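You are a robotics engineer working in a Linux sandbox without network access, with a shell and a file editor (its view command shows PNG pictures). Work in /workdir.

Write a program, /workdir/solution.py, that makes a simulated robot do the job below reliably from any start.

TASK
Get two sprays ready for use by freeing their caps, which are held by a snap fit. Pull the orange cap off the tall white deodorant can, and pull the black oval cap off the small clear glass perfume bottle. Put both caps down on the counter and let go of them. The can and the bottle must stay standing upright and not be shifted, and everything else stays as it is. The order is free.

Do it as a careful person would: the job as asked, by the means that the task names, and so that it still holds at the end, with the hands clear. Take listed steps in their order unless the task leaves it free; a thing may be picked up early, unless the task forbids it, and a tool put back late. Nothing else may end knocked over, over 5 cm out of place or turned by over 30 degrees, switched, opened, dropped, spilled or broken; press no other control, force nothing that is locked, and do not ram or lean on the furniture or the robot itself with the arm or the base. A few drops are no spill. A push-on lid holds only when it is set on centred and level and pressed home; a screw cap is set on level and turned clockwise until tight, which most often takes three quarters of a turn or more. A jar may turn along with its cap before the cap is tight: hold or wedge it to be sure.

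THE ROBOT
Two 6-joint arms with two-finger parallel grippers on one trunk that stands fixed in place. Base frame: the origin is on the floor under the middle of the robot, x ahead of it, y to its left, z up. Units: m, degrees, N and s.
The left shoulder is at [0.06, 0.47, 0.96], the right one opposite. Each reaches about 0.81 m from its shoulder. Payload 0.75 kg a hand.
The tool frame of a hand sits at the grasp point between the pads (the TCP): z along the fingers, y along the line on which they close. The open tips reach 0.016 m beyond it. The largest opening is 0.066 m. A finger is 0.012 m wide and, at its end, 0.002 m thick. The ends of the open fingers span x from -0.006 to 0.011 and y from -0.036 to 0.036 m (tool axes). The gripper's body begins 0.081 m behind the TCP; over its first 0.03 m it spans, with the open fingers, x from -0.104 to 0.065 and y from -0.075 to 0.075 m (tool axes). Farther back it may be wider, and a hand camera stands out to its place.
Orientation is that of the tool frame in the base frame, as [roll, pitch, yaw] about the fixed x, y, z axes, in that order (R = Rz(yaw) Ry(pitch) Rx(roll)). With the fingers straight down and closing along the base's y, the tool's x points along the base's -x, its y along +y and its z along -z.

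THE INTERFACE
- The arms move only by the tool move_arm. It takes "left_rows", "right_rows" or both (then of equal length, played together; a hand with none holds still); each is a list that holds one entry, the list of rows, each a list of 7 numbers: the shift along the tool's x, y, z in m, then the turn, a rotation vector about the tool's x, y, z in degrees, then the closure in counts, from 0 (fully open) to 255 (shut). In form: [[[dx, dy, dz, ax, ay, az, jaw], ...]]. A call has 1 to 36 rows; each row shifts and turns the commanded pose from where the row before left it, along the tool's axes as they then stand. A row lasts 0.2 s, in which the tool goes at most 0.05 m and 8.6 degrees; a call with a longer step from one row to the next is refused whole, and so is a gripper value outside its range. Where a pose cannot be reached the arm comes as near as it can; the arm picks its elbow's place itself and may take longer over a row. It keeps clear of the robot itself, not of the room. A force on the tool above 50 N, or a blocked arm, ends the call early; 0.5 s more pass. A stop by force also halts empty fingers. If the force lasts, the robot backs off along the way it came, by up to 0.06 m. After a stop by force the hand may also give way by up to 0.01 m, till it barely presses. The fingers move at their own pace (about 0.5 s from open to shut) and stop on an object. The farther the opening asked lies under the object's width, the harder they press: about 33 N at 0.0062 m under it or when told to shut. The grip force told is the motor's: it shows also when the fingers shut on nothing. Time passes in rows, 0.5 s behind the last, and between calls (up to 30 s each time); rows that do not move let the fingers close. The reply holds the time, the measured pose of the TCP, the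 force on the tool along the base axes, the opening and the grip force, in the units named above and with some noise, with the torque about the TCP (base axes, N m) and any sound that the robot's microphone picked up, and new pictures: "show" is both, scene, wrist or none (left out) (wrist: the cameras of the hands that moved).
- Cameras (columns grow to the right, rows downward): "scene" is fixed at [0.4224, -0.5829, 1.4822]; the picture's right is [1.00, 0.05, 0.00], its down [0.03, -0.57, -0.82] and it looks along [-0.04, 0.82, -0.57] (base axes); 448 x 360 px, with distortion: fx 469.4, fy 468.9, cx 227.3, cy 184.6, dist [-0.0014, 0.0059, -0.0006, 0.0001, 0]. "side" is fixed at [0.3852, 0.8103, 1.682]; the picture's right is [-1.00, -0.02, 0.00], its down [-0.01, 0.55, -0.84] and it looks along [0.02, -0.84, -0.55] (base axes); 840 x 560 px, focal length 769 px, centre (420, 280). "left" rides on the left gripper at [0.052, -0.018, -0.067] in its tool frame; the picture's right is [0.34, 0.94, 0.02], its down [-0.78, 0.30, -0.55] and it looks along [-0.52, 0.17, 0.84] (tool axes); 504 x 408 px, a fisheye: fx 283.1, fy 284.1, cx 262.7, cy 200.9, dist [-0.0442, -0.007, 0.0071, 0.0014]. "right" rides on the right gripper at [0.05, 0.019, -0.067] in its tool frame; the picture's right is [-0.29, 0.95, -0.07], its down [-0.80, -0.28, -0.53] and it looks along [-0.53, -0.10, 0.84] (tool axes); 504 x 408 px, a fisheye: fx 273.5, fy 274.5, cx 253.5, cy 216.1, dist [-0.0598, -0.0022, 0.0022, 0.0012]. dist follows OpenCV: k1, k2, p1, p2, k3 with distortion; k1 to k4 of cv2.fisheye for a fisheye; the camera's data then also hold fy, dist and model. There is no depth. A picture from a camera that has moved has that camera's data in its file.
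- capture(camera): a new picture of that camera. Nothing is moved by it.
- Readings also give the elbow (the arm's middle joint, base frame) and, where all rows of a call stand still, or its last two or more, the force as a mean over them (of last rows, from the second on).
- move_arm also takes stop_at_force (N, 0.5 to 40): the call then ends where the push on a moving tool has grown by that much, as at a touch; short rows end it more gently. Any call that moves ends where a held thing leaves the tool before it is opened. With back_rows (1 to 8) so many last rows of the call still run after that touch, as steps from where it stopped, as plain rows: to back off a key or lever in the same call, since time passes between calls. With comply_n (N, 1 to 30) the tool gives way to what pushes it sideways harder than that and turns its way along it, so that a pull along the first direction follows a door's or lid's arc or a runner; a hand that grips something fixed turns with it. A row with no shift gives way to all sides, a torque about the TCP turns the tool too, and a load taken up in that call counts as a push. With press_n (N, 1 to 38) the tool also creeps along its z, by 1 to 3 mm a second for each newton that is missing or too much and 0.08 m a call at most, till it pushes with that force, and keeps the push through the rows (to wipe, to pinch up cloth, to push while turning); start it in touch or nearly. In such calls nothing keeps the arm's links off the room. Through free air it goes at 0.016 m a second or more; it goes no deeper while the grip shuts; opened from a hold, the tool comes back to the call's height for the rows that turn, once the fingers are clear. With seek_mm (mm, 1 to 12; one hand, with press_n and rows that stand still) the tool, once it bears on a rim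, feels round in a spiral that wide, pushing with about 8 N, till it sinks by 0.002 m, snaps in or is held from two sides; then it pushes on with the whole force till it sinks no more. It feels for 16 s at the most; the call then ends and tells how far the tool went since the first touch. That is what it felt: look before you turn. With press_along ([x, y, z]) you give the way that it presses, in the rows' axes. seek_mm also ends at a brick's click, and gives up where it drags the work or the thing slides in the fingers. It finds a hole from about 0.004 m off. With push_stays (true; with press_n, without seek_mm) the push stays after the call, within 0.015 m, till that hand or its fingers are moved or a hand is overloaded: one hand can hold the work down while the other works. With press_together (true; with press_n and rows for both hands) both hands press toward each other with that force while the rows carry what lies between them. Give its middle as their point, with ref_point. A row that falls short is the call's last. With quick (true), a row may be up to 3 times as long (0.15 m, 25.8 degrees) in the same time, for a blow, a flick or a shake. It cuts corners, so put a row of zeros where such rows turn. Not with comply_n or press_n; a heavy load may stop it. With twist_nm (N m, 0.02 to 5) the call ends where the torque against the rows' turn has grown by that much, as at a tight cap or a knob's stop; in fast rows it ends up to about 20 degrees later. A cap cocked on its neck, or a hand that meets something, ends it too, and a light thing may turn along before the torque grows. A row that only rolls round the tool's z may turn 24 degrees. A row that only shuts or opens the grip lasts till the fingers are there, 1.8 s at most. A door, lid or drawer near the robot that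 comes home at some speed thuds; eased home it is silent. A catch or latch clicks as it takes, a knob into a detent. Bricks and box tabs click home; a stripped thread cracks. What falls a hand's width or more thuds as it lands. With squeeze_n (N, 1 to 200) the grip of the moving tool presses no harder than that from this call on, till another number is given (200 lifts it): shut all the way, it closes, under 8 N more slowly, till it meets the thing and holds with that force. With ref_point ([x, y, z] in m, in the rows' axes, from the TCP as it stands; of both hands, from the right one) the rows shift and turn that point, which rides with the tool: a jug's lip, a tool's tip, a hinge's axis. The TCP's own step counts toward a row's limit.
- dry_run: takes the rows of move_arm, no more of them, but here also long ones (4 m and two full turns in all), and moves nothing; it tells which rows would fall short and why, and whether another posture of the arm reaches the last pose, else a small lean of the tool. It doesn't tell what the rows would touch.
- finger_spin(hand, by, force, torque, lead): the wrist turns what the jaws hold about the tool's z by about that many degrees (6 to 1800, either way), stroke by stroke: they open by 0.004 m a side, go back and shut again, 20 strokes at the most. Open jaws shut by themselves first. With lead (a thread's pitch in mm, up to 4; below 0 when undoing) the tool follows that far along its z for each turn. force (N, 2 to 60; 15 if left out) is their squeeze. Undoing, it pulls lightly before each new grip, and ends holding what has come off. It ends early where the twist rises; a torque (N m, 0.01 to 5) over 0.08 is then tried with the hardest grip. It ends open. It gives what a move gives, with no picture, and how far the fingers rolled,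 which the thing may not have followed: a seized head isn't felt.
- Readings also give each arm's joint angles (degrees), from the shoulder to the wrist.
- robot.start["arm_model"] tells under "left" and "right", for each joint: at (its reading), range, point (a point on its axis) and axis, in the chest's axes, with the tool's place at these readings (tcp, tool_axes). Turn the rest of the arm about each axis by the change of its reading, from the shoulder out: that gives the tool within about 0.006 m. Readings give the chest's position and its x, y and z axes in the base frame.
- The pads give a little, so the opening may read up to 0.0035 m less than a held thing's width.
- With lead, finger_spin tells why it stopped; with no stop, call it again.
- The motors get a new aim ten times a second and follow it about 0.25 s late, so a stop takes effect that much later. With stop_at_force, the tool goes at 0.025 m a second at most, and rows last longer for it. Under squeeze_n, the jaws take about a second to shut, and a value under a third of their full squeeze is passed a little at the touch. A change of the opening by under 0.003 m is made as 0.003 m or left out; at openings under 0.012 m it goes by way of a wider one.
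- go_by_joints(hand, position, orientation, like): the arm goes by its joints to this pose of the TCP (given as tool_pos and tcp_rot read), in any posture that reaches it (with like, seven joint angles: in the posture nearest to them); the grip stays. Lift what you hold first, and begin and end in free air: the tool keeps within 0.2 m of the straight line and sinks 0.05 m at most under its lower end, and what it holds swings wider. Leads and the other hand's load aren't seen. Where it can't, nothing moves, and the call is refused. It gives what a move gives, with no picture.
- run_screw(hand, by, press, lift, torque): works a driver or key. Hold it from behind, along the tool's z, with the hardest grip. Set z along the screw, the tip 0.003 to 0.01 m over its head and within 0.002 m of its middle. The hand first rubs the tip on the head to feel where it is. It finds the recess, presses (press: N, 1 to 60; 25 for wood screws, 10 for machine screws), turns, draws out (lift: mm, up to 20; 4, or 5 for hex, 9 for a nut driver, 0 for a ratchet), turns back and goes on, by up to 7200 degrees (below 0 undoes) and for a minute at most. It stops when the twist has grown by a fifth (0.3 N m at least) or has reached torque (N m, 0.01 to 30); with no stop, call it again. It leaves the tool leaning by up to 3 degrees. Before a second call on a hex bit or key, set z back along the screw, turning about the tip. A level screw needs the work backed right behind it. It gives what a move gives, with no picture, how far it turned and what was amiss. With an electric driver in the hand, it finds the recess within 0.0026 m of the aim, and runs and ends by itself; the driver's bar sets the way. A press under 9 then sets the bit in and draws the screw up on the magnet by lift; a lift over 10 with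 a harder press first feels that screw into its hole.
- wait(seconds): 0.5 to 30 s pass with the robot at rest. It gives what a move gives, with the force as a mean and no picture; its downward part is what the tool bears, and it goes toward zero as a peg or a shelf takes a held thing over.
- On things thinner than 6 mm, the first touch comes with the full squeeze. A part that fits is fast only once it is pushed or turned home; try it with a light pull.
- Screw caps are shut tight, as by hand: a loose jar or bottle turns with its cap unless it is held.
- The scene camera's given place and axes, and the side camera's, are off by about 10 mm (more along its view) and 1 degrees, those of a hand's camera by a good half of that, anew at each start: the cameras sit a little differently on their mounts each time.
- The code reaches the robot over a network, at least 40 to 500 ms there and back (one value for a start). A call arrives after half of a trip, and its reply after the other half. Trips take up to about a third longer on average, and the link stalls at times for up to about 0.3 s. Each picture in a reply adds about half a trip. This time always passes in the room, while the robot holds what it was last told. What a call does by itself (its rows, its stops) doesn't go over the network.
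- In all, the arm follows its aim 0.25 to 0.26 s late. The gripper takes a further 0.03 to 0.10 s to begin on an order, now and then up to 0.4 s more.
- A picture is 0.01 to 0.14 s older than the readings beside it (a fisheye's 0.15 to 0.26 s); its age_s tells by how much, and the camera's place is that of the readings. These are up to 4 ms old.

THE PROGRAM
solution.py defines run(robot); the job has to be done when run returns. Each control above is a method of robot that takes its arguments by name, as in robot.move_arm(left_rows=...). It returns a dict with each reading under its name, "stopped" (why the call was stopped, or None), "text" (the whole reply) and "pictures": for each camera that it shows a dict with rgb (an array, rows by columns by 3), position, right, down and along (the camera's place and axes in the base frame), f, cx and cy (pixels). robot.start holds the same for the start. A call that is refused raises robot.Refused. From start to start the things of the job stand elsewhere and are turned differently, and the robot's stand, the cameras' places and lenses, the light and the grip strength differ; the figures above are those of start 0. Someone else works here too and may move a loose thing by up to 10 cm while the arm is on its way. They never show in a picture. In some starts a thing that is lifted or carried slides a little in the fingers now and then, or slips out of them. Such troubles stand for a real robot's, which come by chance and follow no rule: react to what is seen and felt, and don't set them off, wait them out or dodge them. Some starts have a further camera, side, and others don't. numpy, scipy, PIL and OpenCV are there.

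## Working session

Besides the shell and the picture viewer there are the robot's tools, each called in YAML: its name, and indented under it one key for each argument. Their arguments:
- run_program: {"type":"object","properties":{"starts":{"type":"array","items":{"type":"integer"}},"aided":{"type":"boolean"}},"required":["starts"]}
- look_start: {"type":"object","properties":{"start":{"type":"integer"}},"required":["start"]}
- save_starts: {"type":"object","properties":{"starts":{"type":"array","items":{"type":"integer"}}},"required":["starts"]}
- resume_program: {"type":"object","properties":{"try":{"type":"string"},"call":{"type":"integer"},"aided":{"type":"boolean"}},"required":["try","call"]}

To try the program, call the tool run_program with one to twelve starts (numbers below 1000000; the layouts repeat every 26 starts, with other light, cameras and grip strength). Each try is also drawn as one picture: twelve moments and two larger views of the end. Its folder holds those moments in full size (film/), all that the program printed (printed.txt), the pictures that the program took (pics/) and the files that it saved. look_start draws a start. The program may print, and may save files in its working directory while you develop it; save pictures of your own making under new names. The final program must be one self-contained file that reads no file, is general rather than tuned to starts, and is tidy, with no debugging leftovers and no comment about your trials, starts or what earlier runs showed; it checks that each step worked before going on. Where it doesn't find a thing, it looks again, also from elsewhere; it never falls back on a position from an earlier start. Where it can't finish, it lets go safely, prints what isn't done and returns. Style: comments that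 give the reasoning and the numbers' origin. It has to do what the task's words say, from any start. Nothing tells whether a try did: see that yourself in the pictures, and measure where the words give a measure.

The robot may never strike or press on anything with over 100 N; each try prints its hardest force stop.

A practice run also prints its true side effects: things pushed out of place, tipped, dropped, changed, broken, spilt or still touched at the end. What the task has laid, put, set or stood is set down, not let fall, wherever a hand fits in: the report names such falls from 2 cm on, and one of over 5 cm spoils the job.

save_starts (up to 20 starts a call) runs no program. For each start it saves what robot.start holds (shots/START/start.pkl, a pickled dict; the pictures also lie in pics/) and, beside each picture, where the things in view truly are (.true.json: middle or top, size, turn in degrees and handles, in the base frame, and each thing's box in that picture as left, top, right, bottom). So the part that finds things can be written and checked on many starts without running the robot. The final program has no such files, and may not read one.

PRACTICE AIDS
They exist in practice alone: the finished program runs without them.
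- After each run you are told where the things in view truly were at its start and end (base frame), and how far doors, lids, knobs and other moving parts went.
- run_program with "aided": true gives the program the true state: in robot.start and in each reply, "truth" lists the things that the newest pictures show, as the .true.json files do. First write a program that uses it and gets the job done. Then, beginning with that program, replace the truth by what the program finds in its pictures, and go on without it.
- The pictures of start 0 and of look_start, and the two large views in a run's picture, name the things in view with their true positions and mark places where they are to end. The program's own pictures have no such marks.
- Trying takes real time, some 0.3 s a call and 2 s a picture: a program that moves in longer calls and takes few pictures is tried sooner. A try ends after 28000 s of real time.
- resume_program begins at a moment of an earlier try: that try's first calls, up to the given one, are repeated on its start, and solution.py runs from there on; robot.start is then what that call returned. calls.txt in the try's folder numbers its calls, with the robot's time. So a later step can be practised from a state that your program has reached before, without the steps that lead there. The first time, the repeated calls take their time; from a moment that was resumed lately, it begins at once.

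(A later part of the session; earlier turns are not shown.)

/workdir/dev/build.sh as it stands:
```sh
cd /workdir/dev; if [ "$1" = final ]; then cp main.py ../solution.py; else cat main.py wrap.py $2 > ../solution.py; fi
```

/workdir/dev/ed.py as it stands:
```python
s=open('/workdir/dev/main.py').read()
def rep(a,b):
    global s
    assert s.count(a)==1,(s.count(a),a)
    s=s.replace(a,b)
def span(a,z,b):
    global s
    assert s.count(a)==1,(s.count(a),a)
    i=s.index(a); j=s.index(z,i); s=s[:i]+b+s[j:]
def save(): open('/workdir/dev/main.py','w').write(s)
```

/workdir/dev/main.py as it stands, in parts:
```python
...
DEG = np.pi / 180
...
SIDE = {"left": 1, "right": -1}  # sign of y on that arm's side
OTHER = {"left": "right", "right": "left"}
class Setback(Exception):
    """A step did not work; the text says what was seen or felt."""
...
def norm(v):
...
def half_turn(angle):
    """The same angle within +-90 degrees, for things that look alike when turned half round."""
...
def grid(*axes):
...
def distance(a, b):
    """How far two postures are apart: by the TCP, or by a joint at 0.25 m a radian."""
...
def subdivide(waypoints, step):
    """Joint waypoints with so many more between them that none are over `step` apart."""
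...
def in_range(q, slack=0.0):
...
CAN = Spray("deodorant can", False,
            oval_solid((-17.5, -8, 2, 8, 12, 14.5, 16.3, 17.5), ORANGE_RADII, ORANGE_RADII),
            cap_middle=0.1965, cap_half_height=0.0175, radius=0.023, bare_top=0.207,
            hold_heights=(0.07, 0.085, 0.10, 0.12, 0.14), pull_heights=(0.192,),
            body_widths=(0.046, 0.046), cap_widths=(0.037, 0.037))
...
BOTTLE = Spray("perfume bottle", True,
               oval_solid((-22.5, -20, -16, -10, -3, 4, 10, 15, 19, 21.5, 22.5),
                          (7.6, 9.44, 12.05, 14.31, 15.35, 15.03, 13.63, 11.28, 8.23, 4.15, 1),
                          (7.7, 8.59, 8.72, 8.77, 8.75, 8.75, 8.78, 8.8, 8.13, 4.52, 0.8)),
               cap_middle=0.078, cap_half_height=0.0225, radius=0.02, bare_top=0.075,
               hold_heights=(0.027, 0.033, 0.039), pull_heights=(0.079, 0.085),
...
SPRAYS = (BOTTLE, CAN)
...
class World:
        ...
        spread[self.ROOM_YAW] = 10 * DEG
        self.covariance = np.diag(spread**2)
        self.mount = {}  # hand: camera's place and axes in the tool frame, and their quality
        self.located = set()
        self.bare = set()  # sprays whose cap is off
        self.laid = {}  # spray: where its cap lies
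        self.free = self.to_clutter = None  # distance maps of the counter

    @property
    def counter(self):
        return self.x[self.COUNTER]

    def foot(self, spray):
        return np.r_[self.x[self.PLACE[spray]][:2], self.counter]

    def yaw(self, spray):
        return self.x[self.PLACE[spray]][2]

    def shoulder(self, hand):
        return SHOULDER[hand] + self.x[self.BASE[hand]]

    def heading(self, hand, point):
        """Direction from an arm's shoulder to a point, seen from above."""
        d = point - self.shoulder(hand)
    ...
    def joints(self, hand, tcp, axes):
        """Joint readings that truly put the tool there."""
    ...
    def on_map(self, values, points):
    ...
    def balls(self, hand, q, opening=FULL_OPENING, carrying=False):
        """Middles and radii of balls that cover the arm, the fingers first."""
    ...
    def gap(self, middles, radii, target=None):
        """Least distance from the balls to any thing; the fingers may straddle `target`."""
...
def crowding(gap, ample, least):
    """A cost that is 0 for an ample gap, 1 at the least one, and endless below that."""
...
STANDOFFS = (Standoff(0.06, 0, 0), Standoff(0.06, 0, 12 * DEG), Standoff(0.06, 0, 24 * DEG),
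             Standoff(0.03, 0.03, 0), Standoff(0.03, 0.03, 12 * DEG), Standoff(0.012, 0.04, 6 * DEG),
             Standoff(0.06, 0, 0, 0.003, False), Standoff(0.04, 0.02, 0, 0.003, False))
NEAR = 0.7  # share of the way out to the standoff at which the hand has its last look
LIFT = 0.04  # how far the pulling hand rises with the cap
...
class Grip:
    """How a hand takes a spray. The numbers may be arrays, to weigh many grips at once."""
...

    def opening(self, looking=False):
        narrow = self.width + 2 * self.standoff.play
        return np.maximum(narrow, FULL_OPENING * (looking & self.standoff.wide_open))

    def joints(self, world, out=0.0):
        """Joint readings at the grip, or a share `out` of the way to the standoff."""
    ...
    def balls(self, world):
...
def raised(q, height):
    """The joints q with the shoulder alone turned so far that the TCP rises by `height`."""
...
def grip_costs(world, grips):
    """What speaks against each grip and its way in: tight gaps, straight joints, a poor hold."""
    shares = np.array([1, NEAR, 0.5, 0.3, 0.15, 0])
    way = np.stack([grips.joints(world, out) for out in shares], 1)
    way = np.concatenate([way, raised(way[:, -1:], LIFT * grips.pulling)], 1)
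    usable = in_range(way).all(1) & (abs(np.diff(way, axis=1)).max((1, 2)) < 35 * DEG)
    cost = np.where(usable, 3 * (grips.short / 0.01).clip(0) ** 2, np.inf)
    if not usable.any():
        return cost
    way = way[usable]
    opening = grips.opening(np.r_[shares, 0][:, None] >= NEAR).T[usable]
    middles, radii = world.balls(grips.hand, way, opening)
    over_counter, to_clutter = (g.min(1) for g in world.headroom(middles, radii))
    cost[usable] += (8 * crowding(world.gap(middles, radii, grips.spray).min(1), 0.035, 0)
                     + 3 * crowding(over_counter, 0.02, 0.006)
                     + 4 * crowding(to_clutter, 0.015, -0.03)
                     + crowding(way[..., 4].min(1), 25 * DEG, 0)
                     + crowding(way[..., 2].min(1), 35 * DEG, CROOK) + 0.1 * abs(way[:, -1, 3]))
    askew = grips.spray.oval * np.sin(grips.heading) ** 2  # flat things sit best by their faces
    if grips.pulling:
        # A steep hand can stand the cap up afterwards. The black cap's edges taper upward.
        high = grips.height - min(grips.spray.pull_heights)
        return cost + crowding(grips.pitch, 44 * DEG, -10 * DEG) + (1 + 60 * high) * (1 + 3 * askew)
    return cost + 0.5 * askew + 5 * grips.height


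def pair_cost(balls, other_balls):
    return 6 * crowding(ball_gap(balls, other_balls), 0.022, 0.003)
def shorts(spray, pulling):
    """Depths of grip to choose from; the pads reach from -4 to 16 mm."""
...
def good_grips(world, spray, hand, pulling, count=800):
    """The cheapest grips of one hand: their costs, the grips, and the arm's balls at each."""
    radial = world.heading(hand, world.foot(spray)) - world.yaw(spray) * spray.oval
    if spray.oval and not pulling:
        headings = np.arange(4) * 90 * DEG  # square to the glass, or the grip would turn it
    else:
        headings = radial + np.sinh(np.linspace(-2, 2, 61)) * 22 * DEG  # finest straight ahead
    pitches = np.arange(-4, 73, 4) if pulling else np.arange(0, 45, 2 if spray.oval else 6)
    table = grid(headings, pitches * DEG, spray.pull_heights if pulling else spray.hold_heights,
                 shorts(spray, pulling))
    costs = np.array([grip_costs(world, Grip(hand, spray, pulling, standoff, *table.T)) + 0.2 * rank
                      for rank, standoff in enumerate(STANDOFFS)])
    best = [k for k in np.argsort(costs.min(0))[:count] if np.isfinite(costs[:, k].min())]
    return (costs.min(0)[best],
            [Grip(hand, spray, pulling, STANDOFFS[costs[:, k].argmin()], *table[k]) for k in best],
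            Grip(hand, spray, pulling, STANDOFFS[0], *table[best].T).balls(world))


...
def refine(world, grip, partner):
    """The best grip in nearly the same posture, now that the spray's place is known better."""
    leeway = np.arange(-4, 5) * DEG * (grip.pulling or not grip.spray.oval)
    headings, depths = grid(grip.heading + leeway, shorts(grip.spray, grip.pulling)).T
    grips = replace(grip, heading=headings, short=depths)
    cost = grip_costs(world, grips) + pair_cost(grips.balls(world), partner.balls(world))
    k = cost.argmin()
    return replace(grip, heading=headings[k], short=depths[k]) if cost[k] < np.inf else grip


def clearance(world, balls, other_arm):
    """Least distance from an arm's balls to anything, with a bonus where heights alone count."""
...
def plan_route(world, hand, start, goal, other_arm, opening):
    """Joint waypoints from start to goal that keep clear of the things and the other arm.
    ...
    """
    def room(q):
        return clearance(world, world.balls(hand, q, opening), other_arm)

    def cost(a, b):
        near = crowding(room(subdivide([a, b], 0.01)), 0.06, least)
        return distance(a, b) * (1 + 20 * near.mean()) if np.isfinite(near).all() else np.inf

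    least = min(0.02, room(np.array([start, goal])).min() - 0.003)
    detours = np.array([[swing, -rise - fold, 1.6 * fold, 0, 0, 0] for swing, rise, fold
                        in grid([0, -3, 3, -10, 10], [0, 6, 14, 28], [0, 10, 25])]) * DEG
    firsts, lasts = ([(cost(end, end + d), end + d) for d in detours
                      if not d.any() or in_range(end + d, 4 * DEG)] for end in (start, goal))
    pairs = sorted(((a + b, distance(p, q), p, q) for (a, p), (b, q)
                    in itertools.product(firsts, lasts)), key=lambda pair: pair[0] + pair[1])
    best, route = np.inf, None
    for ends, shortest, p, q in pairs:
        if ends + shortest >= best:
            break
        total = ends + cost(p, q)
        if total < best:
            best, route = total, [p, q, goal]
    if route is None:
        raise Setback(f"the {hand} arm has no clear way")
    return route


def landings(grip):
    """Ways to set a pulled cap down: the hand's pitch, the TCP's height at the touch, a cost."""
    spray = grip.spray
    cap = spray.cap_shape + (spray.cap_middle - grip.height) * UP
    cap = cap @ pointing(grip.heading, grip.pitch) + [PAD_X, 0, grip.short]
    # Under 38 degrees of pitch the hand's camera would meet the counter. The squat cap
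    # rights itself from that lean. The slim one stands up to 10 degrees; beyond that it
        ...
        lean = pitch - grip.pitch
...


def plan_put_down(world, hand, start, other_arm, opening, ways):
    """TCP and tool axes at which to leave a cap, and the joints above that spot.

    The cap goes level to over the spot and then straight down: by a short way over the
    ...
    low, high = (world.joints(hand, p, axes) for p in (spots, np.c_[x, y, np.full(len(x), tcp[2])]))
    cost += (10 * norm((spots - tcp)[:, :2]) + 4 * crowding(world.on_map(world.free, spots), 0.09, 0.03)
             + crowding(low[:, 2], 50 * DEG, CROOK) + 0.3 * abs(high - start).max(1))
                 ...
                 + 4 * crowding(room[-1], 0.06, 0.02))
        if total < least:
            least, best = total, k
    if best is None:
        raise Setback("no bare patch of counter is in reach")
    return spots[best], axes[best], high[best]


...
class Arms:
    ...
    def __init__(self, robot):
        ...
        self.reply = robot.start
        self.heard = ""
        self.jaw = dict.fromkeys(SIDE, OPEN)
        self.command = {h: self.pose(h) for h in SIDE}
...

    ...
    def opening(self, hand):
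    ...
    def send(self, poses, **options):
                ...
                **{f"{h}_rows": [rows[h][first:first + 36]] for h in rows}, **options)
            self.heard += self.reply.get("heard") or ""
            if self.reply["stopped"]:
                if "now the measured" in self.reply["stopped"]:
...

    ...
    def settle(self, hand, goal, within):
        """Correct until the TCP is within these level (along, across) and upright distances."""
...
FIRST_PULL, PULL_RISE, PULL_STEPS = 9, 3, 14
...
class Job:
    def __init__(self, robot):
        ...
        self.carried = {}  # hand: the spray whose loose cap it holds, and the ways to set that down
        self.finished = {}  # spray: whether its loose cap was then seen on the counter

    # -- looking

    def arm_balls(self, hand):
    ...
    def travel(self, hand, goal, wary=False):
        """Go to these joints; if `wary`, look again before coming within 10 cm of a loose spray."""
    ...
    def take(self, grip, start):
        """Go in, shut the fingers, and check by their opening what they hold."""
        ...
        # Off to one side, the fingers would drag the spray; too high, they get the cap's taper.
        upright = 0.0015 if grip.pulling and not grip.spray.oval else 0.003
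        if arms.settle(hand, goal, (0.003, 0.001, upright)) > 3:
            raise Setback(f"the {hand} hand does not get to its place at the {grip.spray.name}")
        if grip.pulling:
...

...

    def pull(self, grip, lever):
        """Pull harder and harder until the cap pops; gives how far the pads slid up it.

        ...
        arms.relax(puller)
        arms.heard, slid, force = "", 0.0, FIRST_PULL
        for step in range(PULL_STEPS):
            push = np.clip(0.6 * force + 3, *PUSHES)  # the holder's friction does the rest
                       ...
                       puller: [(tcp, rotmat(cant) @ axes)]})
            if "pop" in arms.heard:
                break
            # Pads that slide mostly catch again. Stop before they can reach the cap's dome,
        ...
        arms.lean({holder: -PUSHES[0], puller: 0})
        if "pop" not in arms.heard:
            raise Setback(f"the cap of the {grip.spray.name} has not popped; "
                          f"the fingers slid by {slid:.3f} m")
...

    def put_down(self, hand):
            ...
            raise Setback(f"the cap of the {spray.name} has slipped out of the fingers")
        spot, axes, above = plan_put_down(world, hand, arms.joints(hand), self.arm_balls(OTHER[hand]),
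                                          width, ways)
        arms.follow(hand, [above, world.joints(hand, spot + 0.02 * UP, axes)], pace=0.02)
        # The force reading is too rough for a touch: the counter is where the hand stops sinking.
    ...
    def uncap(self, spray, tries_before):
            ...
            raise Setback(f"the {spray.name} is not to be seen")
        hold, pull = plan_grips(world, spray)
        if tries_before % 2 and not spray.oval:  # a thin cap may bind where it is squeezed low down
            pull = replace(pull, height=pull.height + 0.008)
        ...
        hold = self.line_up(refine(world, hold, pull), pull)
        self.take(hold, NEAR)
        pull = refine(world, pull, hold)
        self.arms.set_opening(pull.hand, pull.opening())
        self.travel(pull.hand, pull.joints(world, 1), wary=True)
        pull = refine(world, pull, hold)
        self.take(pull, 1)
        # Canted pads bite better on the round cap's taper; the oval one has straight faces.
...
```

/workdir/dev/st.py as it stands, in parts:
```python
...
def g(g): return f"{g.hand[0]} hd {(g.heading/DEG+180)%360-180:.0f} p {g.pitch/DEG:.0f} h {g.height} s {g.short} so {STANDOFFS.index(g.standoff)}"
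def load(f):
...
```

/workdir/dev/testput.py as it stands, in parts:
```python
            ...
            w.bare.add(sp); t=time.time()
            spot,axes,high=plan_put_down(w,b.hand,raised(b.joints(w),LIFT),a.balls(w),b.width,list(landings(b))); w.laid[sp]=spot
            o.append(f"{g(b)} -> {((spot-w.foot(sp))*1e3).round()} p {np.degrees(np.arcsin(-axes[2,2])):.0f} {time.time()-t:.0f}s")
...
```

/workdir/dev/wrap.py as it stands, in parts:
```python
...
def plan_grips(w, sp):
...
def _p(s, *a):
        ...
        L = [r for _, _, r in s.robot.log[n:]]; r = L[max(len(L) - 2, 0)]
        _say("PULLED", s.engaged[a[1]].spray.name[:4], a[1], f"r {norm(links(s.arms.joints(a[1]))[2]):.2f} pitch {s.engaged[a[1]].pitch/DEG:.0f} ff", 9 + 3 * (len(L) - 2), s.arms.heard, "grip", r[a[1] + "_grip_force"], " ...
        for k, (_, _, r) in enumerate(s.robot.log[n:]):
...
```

```bash
cd /workdir/dev; cat > t2.py <<'E'
from st import *
w=load(sys.argv[1])
print(w.foot(CAN)*1e3,w.foot(BOTTLE)*1e3,w.yaw(BOTTLE)/DEG)
for h in SIDE:
  for p in (True,False):
    c,G,B=good_grips(w,BOTTLE,h,p,100000); seen=set()
    print(h,'pull' if p else 'hold',len(G))
    if h=='right': G=G[:3]
    for x,y in zip(c,G):
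        key=round(y.heading/DEG/3)
        if key in seen: continue
        seen.add(key); gp=min(w.gap(*w.balls(h,y.joints(w,o),y.opening(o>=NEAR)),BOTTLE) for o in (0,.3,.5,.7,1))
        print('   ',round(float(x),1),g(y),f'gap {gp*1e3:.0f}',y.joints(w)/DEG)
E
python3 t2.py 045_start2093/state80.pkl; python3 t2.py 045_start2098/state12.pkl;  python3 t2.py 045_start2098/state135.pkl
```

```text
[385.5 -23.6 851.8] [ 457.8 -174.2  851.8] 99.41584804042078
left pull 515
    6.6 l hd -138 p 24 h 0.079 s 0.0 so 5 gap 14 [-64.2  61.4  36.3  53.2  30.  -61.4]
    7.2 l hd -136 p 24 h 0.079 s 0.0 so 5 gap 13 [-64.7  62.7  33.7  53.7  32.8 -62.3]
    7.6 l hd 172 p 12 h 0.079 s 0.0 so 5 gap 7 [-48.7  68.3  30.  -80.5  40.2  86.7]
    7.8 l hd -140 p 16 h 0.079 s 0.0 so 5 gap 10 [-64.   59.   46.1  84.1  23.  -91.5]
    8.2 l hd 174 p 8 h 0.079 s 0.0 so 5 gap 7 [-49.2  66.   37.3 -93.6  37.4  99.5]
    8.6 l hd -132 p 20 h 0.079 s 0.0 so 5 gap 9 [-66.1  64.7  32.2  64.8  35.9 -73.9]
    9.2 l hd -130 p 16 h 0.079 s 0.0 so 5 gap 8 [-67.   66.   32.1  74.1  37.5 -83.1]
    9.4 l hd -127 p 12 h 0.079 s 0.0 so 5 gap 8 [-67.8  68.3  30.   81.3  40.2 -89.7]
    10.6 l hd -144 p 32 h 0.079 s 0.0 so 3 gap 1 [-62.2  63.8  26.8  26.8  36.5 -33.1]
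    11.1 l hd 176 p 8 h 0.079 s 0.004 so 5 gap 1 [-49.6  63.   43.3 -98.8  35.1 105.1]
    11.3 l hd -124 p 12 h 0.079 s 0.007 so 5 gap 7 [-68.9  68.7  28.9  80.7  43.9 -89.5]
left hold 0
right pull 9705
    1.0 r hd 2 p 72 h 0.079 s 0.0 so 0 gap 52 [ 30.3  25.8  79.9  19.7  67.7 -79.8]
    1.0 r hd -2 p 72 h 0.079 s 0.0 so 0 gap 52 [ 30.5  25.   81.2  19.4  65.8 -75.4]
right hold 256
    0.5 r hd 0 p 40 h 0.039 s 0.0 so 0 gap 34 [  19.3   29.6   94.8   60.4   60.6 -115.9]
[495.7 -18.8 864.9] [506.7 -85.2 864.9] 75.7142305254435
left pull 201
    11.7 l hd -78 p 8 h 0.079 s 0.004 so 6 gap 7 [-65.6  68.8  28.1  83.1  62.4 -92.7]
    12.7 l hd -82 p 8 h 0.079 s 0.004 so 6 gap 4 [-65.1  63.6  38.5  86.6  58.1 -98.4]
    13.9 l hd -85 p 8 h 0.079 s 0.004 so 6 gap 1 [ -64.5   60.2   45.3   89.8   54.4 -102.5]
    15.8 l hd -88 p 4 h 0.079 s 0.007 so 6 gap 0 [ -64.2   58.2   52.2   99.4   53.  -111.7]
    19.7 l hd -91 p 8 h 0.079 s 0.014 so 6 gap 0 [ -63.9   53.8   57.9   97.2   48.8 -111. ]
left hold 0
right pull 7877
    1.4 r hd 10 p 48 h 0.079 s 0.0 so 0 gap 30 [ 29.9  33.9  71.8  43.7  54.4 -72.6]
    1.4 r hd 14 p 48 h 0.079 s 0.0 so 0 gap 31 [ 29.4  35.3  69.4  44.   57.8 -75.1]
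    1.4 r hd 7 p 48 h 0.079 s 0.0 so 0 gap 29 [ 30.4  32.7  74.   43.3  51.3 -70.1]
right hold 129
    0.8 r hd 0 p 44 h 0.033 s 0.0 so 0 gap 26 [ 30.8  33.4  84.3  55.   37.9 -78.7]
[490.1 -20.1 868.2] [505.4 -91.3 868.2] 71.50893579337942
left pull 237
    11.8 l hd -78 p 8 h 0.079 s 0.0 so 6 gap 5 [-64.5  66.5  33.   84.9  57.5 -94.7]
    12.7 l hd -81 p 20 h 0.079 s 0.0 so 6 gap 3 [-63.1  62.2  33.7  68.1  53.8 -81.3]
    13.4 l hd -84 p 24 h 0.079 s 0.0 so 6 gap 1 [-62.1  59.5  36.5  62.4  50.7 -76.4]
    14.6 l hd -74 p 8 h 0.079 s 0.014 so 0 gap 10 [-66.3  68.6  28.3  83.   62.8 -92.3]
    18.7 l hd -87 p 0 h 0.079 s 0.01 so 6 gap 1 [ -63.6   58.1   55.5  107.9   52.1 -118.7]
left hold 0
right pull 8122
    1.1 r hd 5 p 52 h 0.079 s 0.0 so 0 gap 32 [ 31.4  30.3  76.1  35.8  48.2 -59.4]
    1.1 r hd 2 p 52 h 0.079 s 0.0 so 0 gap 32 [ 31.9  29.5  77.4  34.7  46.  -56.4]
    1.1 r hd 8 p 52 h 0.079 s 0.0 so 0 gap 33 [ 30.9  31.2  74.5  36.8  50.5 -62.4]
right hold 129
    0.5 r hd 0 p 44 h 0.039 s 0.0 so 0 gap 29 [ 30.7  30.4  87.9  54.3  33.8 -75.4]
```

```bash
cd /workdir/dev; cat > t3.py <<'E'
from st import *
for f in sys.argv[1:]:
    w=load(f)
    c,G,B=good_grips(w,BOTTLE,'left',True,100000)
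    c=c+np.array([9*(y.short/.01)**2*np.sin(y.heading)**2 for y in G])
    for off in (0,4,8,12,16):
        table=grid([off*DEG],np.arange(0,61,2)*DEG,BOTTLE.hold_heights,shorts(BOTTLE,False))
        H=Grip('right',BOTTLE,False,STANDOFFS[0],*table.T); hc=grip_costs(w,H); m,r=H.balls(w); res=[]
        for k in np.flatnonzero(np.isfinite(hc)):
            t=hc[k]+c+pair_cost(B,(m[k],r)); j=t.argmin(); res.append((t[j],k,j))
        for t,k,j in sorted(res)[:2]:
            d=norm(B[0][j][:,None]-m[k])-B[1][:,None]-r
            print(off,round(t,1),g(Grip('right',BOTTLE,False,STANDOFFS[0],*table[k])),'/',g(G[j]),round(d.min()*1e3),np.unravel_index(d.argmin(),d.shape), round(w.gap(*G[j].balls(w),BOTTLE)*1e3))
E
python3 t3.py 045_start2098/state12.pkl 045_start2098/state135.pkl; ls ../runs/045_start2098/film ../runs/045_start2098/pics | head -60
```

```text
0 39.7 r hd 0 p 28 h 0.033 s 0.014 so 0 / l hd -85 p 24 h 0.085 s 0.01 so 6 4 (np.int64(15), np.int64(7)) 4
0 40.1 r hd 0 p 30 h 0.027 s 0.014 so 0 / l hd -85 p 24 h 0.085 s 0.01 so 6 5 (np.int64(15), np.int64(7)) 4
4 34.1 r hd 4 p 30 h 0.027 s 0.014 so 0 / l hd -85 p 20 h 0.085 s 0.007 so 6 5 (np.int64(15), np.int64(7)) 4
4 37.0 r hd 4 p 28 h 0.033 s 0.01 so 0 / l hd -82 p 24 h 0.085 s 0.01 so 6 3 (np.int64(13), np.int64(7)) 7
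8 30.1 r hd 8 p 28 h 0.033 s 0.014 so 0 / l hd -82 p 24 h 0.085 s 0.004 so 6 3 (np.int64(13), np.int64(5)) 5
8 30.2 r hd 8 p 30 h 0.027 s 0.014 so 0 / l hd -82 p 24 h 0.085 s 0.004 so 6 4 (np.int64(15), np.int64(7)) 5
12 27.0 r hd 12 p 28 h 0.033 s 0.007 so 0 / l hd -82 p 24 h 0.085 s 0.004 so 6 3 (np.int64(13), np.int64(7)) 5
12 27.5 r hd 12 p 32 h 0.027 s 0.01 so 0 / l hd -82 p 24 h 0.085 s 0.004 so 6 3 (np.int64(13), np.int64(7)) 5
16 26.2 r hd 16 p 28 h 0.033 s 0.007 so 0 / l hd -82 p 24 h 0.085 s 0.004 so 6 5 (np.int64(13), np.int64(5)) 5
16 26.4 r hd 16 p 32 h 0.027 s 0.01 so 0 / l hd -82 p 16 h 0.085 s 0.004 so 6 4 (np.int64(13), np.int64(7)) 6
0 40.2 r hd 0 p 24 h 0.039 s 0.014 so 0 / l hd -81 p 28 h 0.085 s 0.01 so 6 3 (np.int64(13), np.int64(5)) 6
0 40.2 r hd 0 p 30 h 0.027 s 0.014 so 0 / l hd -81 p 28 h 0.085 s 0.01 so 6 3 (np.int64(15), np.int64(7)) 6
4 33.7 r hd 4 p 28 h 0.033 s 0.014 so 0 / l hd -81 p 28 h 0.085 s 0.007 so 6 3 (np.int64(15), np.int64(7)) 6
4 33.9 r hd 4 p 30 h 0.027 s 0.014 so 0 / l hd -81 p 28 h 0.085 s 0.007 so 6 4 (np.int64(15), np.int64(7)) 6
8 29.2 r hd 8 p 28 h 0.033 s 0.014 so 0 / l hd -81 p 28 h 0.085 s 0.004 so 6 5 (np.int64(13), np.int64(5)) 6
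8 29.7 r hd 8 p 30 h 0.027 s 0.014 so 0 / l hd -81 p 28 h 0.085 s 0.004 so 6 5 (np.int64(15), np.int64(7)) 6
12 26.4 r hd 12 p 30 h 0.033 s 0.01 so 0 / l hd -81 p 28 h 0.085 s 0.004 so 6 4 (np.int64(15), np.int64(7)) 6
12 26.6 r hd 12 p 28 h 0.033 s 0.007 so 0 / l hd -81 p 24 h 0.085 s 0.004 so 6 3 (np.int64(13), np.int64(7)) 6
16 24.7 r hd 16 p 28 h 0.033 s 0.007 so 0 / l hd -81 p 28 h 0.085 s 0.0 so 6 4 (np.int64(15), np.int64(7)) 6
16 25.1 r hd 16 p 32 h 0.027 s 0.01 so 0 / l hd -81 p 28 h 0.085 s 0.0 so 6 4 (np.int64(15), np.int64(7)) 6
../runs/045_start2098/film:
00_0s.png
01_24s.png
02_44s.png
03_72s.png
04_89s.png
05_121s.png
06_142s.png
07_178s.png
08_213s.png
09_254s.png
10_288s.png
11_310s.png

../runs/045_start2098/pics:
000_left.json
000_left.png
000_right.json
000_right.png
000_scene.json
000_scene.png
000_side.json
000_side.png
006_left.json
006_left.png
007_right.json
007_right.png
011_scene.json
011_scene.png
012_right.json
012_right.png
013_left.json
013_left.png
014_side.json
014_side.png
019_left.json
019_left.png
020_right.json
020_right.png
023_left.json
023_left.png
024_right.json
024_right.png
026_left.json
026_left.png
029_left.json
029_left.png
036_left.json
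036_left.png
037_right.json
037_right.png
039_left.json
039_left.png
040_right.json
040_right.png
042_right.json
042_right.png
045_right.json
045_right.png
054_left.json
```

```bash
cd /workdir/dev; cat > e.py <<'E'
from ed import *
rep('''    def opening(self, looking=False):
        narrow = self.width + 2 * self.standoff.play
''','''    @property
    def twist(self):
        """How far the holder's flat pads turn the bottle as they square it."""
        return half_turn(2 * self.heading) / 2 * (self.spray.oval and not self.pulling)

    def opening(self, looking=False):
        narrow = self.width + abs(self.twist) * max(self.spray.body_widths) + 2 * self.standoff.play
''')
rep('''    cost = np.where(usable, 3 * (grips.short / 0.01).clip(0) ** 2, np.inf)
    if not usable.any():
''','''    cost = np.where(usable, 0.0, np.inf)
    if not usable.any():
''')
rep('''    askew = grips.spray.oval * np.sin(grips.heading) ** 2  # flat things sit best by their faces
    if grips.pulling:
        # A steep hand can stand the cap up afterwards. The black cap's edges taper upward.
        high = grips.height - min(grips.spray.pull_heights)
        return cost + crowding(grips.pitch, 44 * DEG, -10 * DEG) + (1 + 60 * high) * (1 + 3 * askew)
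    return cost + 0.5 * askew + 5 * grips.height
''','''    askew = grips.spray.oval * np.sin(grips.heading) ** 2  # flat things sit best by their faces
    shallow = 3 * (grips.short / 0.01) ** 2
    if not grips.pulling:
        return cost + shallow + 0.5 * askew + 5 * grips.height + 0.5 * abs(grips.twist) / DEG
    # Taken by its rounded edges, the black cap slides out of a high or shallow grip.
    # A steep hand can stand the cap up afterwards.
    high = 60 * (grips.height - min(grips.spray.pull_heights))
    return cost + (1 + high + shallow) * (1 + 3 * askew) + crowding(grips.pitch, 44 * DEG, -10 * DEG)
''')
rep('''        headings = np.arange(4) * 90 * DEG  # square to the glass, or the grip would turn it
''','''        headings = grid([0, 90, 180, 270], [0, -5, 5, -10, 10]).sum(1) * DEG  # about square to the glass
''')
# route
span('''    def room(q):
        return clearance(world, world.balls(hand, q, opening), other_arm)
''','''def landings''','''    def room(q):
        return clearance(world, world.balls(hand, q, opening), other_arm)

    def cost(a, b):
        near = crowding(room(subdivide([a, b], 0.01)), 0.06, least)
        return distance(a, b) * (1 + 20 * near.mean()) if np.isfinite(near).all() else np.inf

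    detours = np.array([[swing, -rise - fold, 1.6 * fold, 0, 0, 0] for swing, rise, fold
                        in grid([0, -3, 3, -10, 10], [0, 6, 14, 28], [0, 10, 25])]) * DEG
    # A way may be a little tighter than its ends: the balls stand some millimetres proud of the arm.
    for give in (0.003, 0.005, 0.008):
        least = min(0.023, room(np.array([start, goal])).min()) - give
        firsts, lasts = ([(cost(end, end + d), end + d) for d in detours
                          if not d.any() or in_range(end + d, 4 * DEG)] for end in (start, goal))
        pairs = sorted(((a + b, distance(p, q), p, q) for (a, p), (b, q)
                        in itertools.product(firsts, lasts)), key=lambda pair: pair[0] + pair[1])
        best, route = np.inf, None
        for ends, shortest, p, q in pairs:
            if ends + shortest >= best:
                break
            total = ends + cost(p, q)
            if total < best:
                best, route = total, [p, q, goal]
        if route:
            return route
    raise Setback(f"the {hand} arm has no clear way")


''')
# sounds
rep('''        self.heard = ""
''','''        self.heard = []  # the sounds of each call
''')
rep('''            self.heard += self.reply.get("heard") or ""
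''','''            self.heard.append(self.reply.get("heard") or "")
''')
rep('''        self.finished = {}  # spray: whether its loose cap was then seen on the counter
''','''        self.finished = {}  # spray: whether its loose cap was then seen on the counter
        self.heard = {spray: [] for spray in SPRAYS}  # during all the work on each
''')
rep('''    def pull(self, grip, lever):''','''    def popped(self, spray):
        """Whether the cap has popped, be it only from the squeeze, and not snapped home again."""
        sounds = " ".join(self.heard[spray])
        return sounds.rfind("pop") > sounds.rfind("snap")

    def pull(self, grip, lever):''')
rep('''        arms.heard, slid, force = "", 0.0, FIRST_PULL
''','''        slid, force = 0.0, FIRST_PULL
''')
rep('''            if "pop" in arms.heard:
''','''            if self.popped(grip.spray):
''')
rep('''        if "pop" not in arms.heard:
''','''        if not self.popped(grip.spray):
''')
rep('''        hold, pull = plan_grips(world, spray)
''','''        self.arms.heard = self.heard[spray]
        hold, pull = plan_grips(world, spray)
''')
rep("crowding(world.on_map(world.free, spots), 0.09, 0.03)","crowding(world.on_map(world.free, spots), 0.09, 0.04)")
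save()
E
python3 e.py; sed -i 's/s.arms.heard, "grip"/"".join(s.arms.heard), "grip"/' wrap.py; (python3 testplan.py $(seq 0 12) > p1.txt &  python3 testplan.py $(seq 13 25) > p2.txt; wait); cat p1.txt p2.txt | cut -d'|' -f1
```

```text
0 r hd -180 p 34 h 0.027 s 0.004 so 0 / l hd 51 p 20 h 0.085 s 0.0 so 0 gaps 42 29 9 6s 
1 r hd -180 p 34 h 0.033 s 0.004 so 0 / l hd 26 p 20 h 0.085 s 0.0 so 1 gaps 42 35 8 5s 
2 l hd 0 p 28 h 0.039 s 0.004 so 5 / r hd -179 p 68 h 0.085 s 0.004 so 0 gaps 26 58 13 7s 
3 r hd -180 p 38 h 0.027 s 0.004 so 0 / l hd 7 p 20 h 0.085 s 0.004 so 0 gaps 38 57 11 7s 
4 r hd -180 p 38 h 0.027 s 0.004 so 0 / l hd 28 p 44 h 0.085 s 0.004 so 0 gaps 38 30 10 5s 
5 r hd -180 p 32 h 0.027 s 0.004 so 0 / l hd 23 p 20 h 0.085 s 0.004 so 0 gaps 44 56 15 4s 
6 r hd -180 p 30 h 0.027 s 0.004 so 0 / l hd -1 p 20 h 0.085 s 0.004 so 0 gaps 46 35 18 8s 
7 l hd 0 p 30 h 0.033 s 0.004 so 0 / r hd -180 p 68 h 0.085 s 0.004 so 0 gaps 25 54 15 9s 
8 r hd -180 p 34 h 0.027 s 0.004 so 0 / l hd 52 p 24 h 0.085 s 0.0 so 3 gaps 42 27 9 7s 
9 r hd -180 p 32 h 0.027 s 0.0 so 0 / l hd 1 p 60 h 0.085 s 0.004 so 0 gaps 41 33 16 10s 
10 l hd 90 p 30 h 0.039 s 0.004 so 0 / r hd -161 p 60 h 0.085 s 0.0 so 0 gaps 46 40 11 8s 
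11 r hd -180 p 34 h 0.027 s 0.004 so 0 / l hd 13 p 40 h 0.085 s 0.004 so 0 gaps 42 31 14 10s 
12 l hd 0 p 32 h 0.027 s 0.0 so 0 / r hd 180 p 68 h 0.085 s 0.004 so 0 gaps 41 61 16 9s 
13 r hd -180 p 36 h 0.027 s 0.007 so 0 / l hd -5 p 16 h 0.085 s 0.0 so 5 gaps 43 12 11 7s 
14 r hd -180 p 36 h 0.027 s 0.004 so 0 / l hd 4 p 16 h 0.085 s 0.004 so 0 gaps 40 59 13 7s 
15 l hd 85 p 28 h 0.039 s 0.004 so 0 / r hd -170 p 56 h 0.085 s 0.004 so 0 gaps 23 36 13 9s 
16 r hd -180 p 34 h 0.027 s 0.004 so 0 / l hd 36 p 12 h 0.085 s 0.007 so 1 gaps 42 28 13 2s 
17 r hd -180 p 34 h 0.027 s 0.004 so 0 / l hd 22 p 8 h 0.085 s 0.01 so 0 gaps 42 46 17 1s 
18 l hd 95 p 22 h 0.039 s 0.014 so 6 / r hd -164 p 48 h 0.085 s 0.0 so 0 gaps 4 31 16 7s 
19 r hd -180 p 36 h 0.027 s 0.004 so 0 / l hd 14 p 16 h 0.085 s 0.004 so 1 gaps 40 38 12 9s 
20 r hd -180 p 38 h 0.027 s 0.004 so 0 / l hd 58 p 8 h 0.085 s 0.007 so 6 gaps 38 4 6 2s 
21 r hd -180 p 36 h 0.027 s 0.004 so 0 / l hd 9 p 36 h 0.085 s 0.004 so 0 gaps 40 42 13 9s 
22 r hd -180 p 34 h 0.027 s 0.004 so 0 / l hd 31 p 40 h 0.085 s 0.0 so 3 gaps 42 30 10 7s 
23 l hd 90 p 30 h 0.039 s 0.004 so 0 / r hd -162 p 60 h 0.085 s 0.0 so 0 gaps 46 56 11 9s 
24 l hd 90 p 28 h 0.039 s 0.004 so 0 / r hd -161 p 60 h 0.085 s 0.0 so 0 gaps 48 43 12 9s 
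25 r hd -180 p 36 h 0.027 s 0.004 so 0 / l hd 16 p 56 h 0.085 s 0.004 so 3 gaps 40 17 12 6s 
```

```bash
cd /workdir/dev; cat > e.py <<'E'
from ed import *
rep('''    cost = np.where(usable, 0.0, np.inf)
''','''    usable &= abs(grips.twist) < 11 * DEG
    cost = np.where(usable, 0.5 * abs(grips.twist) / DEG, np.inf)
''')
rep(" + 5 * grips.height + 0.5 * abs(grips.twist) / DEG"," + 5 * grips.height")
rep('''    leeway = np.arange(-4, 5) * DEG * (grip.pulling or not grip.spray.oval)
    headings, depths = grid(grip.heading + leeway, shorts(grip.spray, grip.pulling)).T
''','''    headings, depths = grid(grip.heading + np.arange(-4, 5) * DEG, shorts(grip.spray, grip.pulling)).T
''')
rep('''        self.take(hold, NEAR)
        pull = refine(world, pull, hold)
''','''        self.take(hold, NEAR)
        world.x[world.PLACE[spray]] += 0, 0, hold.twist
        pull.heading -= hold.twist
        hold.heading -= hold.twist
        pull = refine(world, pull, hold)
''')
rep('''        upright = 0.0015 if grip.pulling and not grip.spray.oval else 0.003
        if arms.settle(hand, goal, (0.003, 0.001, upright)) > 3:
''','''        if arms.settle(hand, goal, (0.003, 0.001, 0.0015 if grip.pulling else 0.003)) > 3:
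''')
save()
E
python3 e.py; python3 testput.py 13 18 20 15 8 2 16 17; python3 mont.py 3 0.7 1 ../runs/045_start2098/pics/0{26,29}_left.png ../runs/045_start2098/pics/04{2,5}_right.png ../runs/045_start2098/pics/054_left.png
```

```text
13 no bare patch of counter is in reach || l hd -56 p 68 h 0.192 s 0.009 so 0 -> [ 99. 126.  22.] p 68 0s
18 r hd -163 p 48 h 0.085 s 0.0 so 0 -> [ -20. -123.   31.] p 48 0s || r hd 46 p 44 h 0.192 s 0.009 so 0 -> [-100.   -9.   21.] p 44 0s
20 l hd 58 p 8 h 0.085 s 0.007 so 6 -> [-103.   27.   35.] p 38 2s || r hd 43 p 52 h 0.192 s 0.009 so 0 -> [ -30. -173.   21.] p 52 0s
15 r hd -170 p 56 h 0.085 s 0.004 so 0 -> [  36. -101.   34.] p 56 0s || r hd 51 p 60 h 0.192 s 0.009 so 0 -> [ -37. -273.   22.] p 60 0s
8 l hd 52 p 24 h 0.085 s 0.0 so 3 -> [-93.  12.  32.] p 38 1s || l hd -55 p 60 h 0.192 s 0.009 so 0 -> [ 96. 124.  22.] p 60 0s
2 r hd 180 p 68 h 0.085 s 0.004 so 0 -> [-38. -93.  34.] p 68 0s || r hd 57 p 68 h 0.192 s 0.009 so 0 -> [  27. -351.   22.] p 68 1s
16 l hd 36 p 12 h 0.085 s 0.007 so 1 -> [-86.  58.  36.] p 38 0s || r hd 60 p 48 h 0.192 s 0.009 so 0 -> [ 96. -78.  21.] p 48 0s
17 l hd 22 p 8 h 0.085 s 0.01 so 0 -> [-77.  85.  35.] p 53 0s || r hd 55 p 40 h 0.192 s 0.009 so 0 -> [-82. -37.  20.] p 40 0s
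```

View /workdir/m.png

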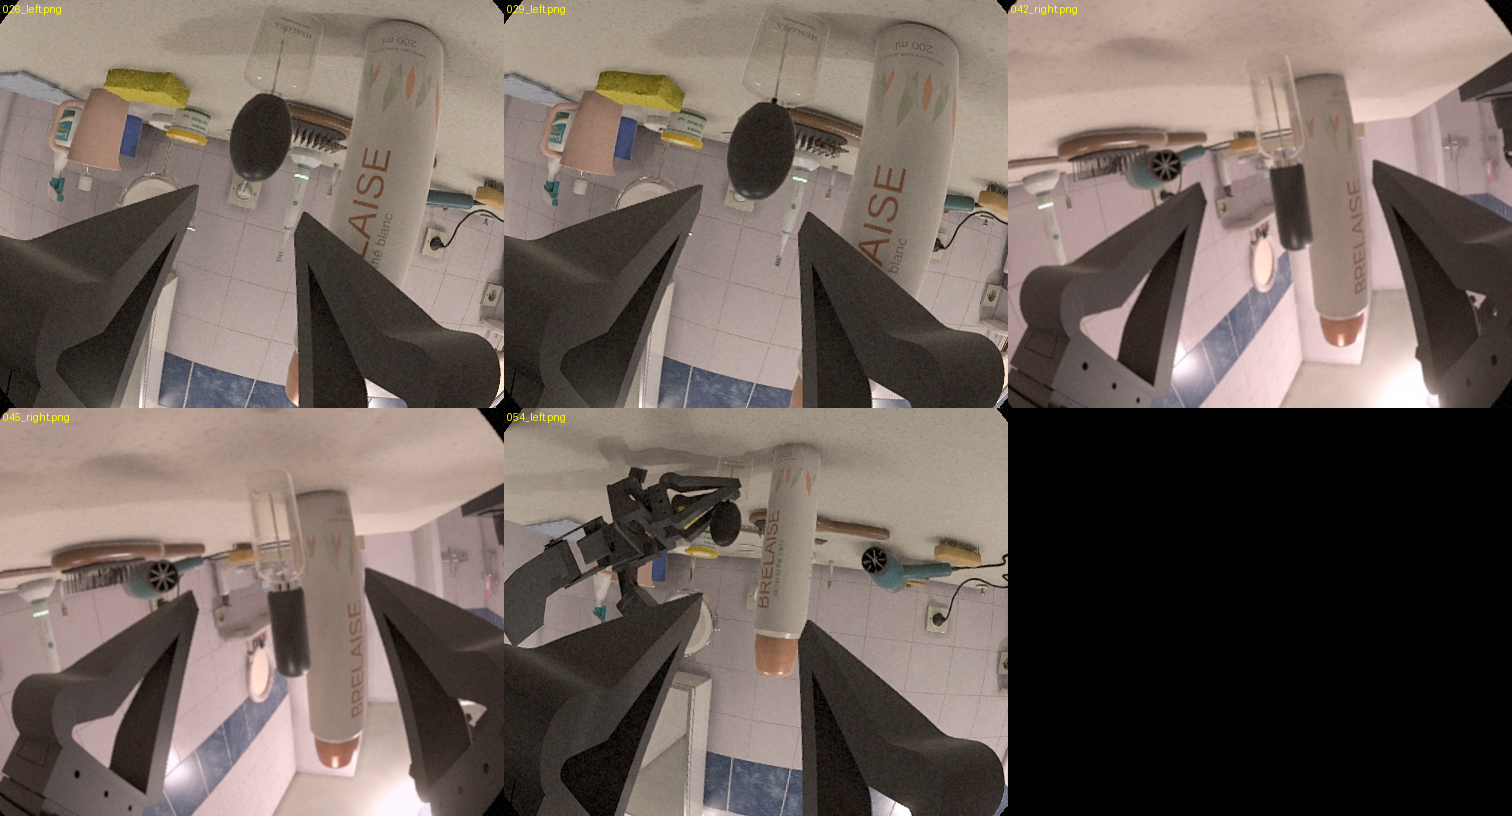

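```bash
cd /workdir/dev; cat > e.py <<'E'
from ed import *
rep("4 * crowding(world.on_map(world.free, spots), 0.09, 0.04)","9 * crowding(world.on_map(world.free, spots), 0.09, 0.02)")
rep('''    """TCP and tool axes at which to leave a cap, and the joints above that spot.
''','''    """TCP and tool axes at which to leave a cap, and the joints above that spot; None if none.
''')
rep('''        if total < least:
            least, best = total, k
    if best is None:
        raise Setback("no bare patch of counter is in reach")
    return spots[best], axes[best], high[best]
''','''        if total < least:
            least, best = total, (spots[k], axes[k], high[k])
    return best
''')
rep('''        spot, axes, above = plan_put_down(world, hand, arms.joints(hand), self.arm_balls(OTHER[hand]),
                                          width, ways)
''','''        plan = plan_put_down(world, hand, arms.joints(hand), self.arm_balls(OTHER[hand]), width, ways)
        if not plan:
            self.travel(hand, raised(arms.joints(hand), 0.12))  # the next try starts above the can
            raise Setback(f"the {hand} hand has no level way to a bare patch of counter")
        spot, axes, above = plan
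''')
save()
E
python3 e.py
python3 - <<'E'
s=open('testput.py').read()
s=s.replace("spot,axes,high=plan_put_down(w,b.hand,raised(b.joints(w),LIFT),a.balls(w),b.width,list(landings(b)));","""q=raised(b.joints(w),LIFT); P=plan_put_down(w,b.hand,q,a.balls(w),b.width,list(landings(b)))
            if not P: o.append('UP'); plan_route(w,b.hand,q,raised(q,.12),a.balls(w),b.width); P=plan_put_down(w,b.hand,raised(q,.12),a.balls(w),b.width,list(landings(b)))
            spot,axes,high=P;""")
open('testput.py','w').write(s)
E
python3 testput.py 13; sh build.sh dev
```

```text
13 l hd -5 p 16 h 0.085 s 0.0 so 5 -> [87. 96. 32.] p 38 6s || l hd -56 p 68 h 0.192 s 0.009 so 0 -> [ 99. 126.  22.] p 68 0s
```

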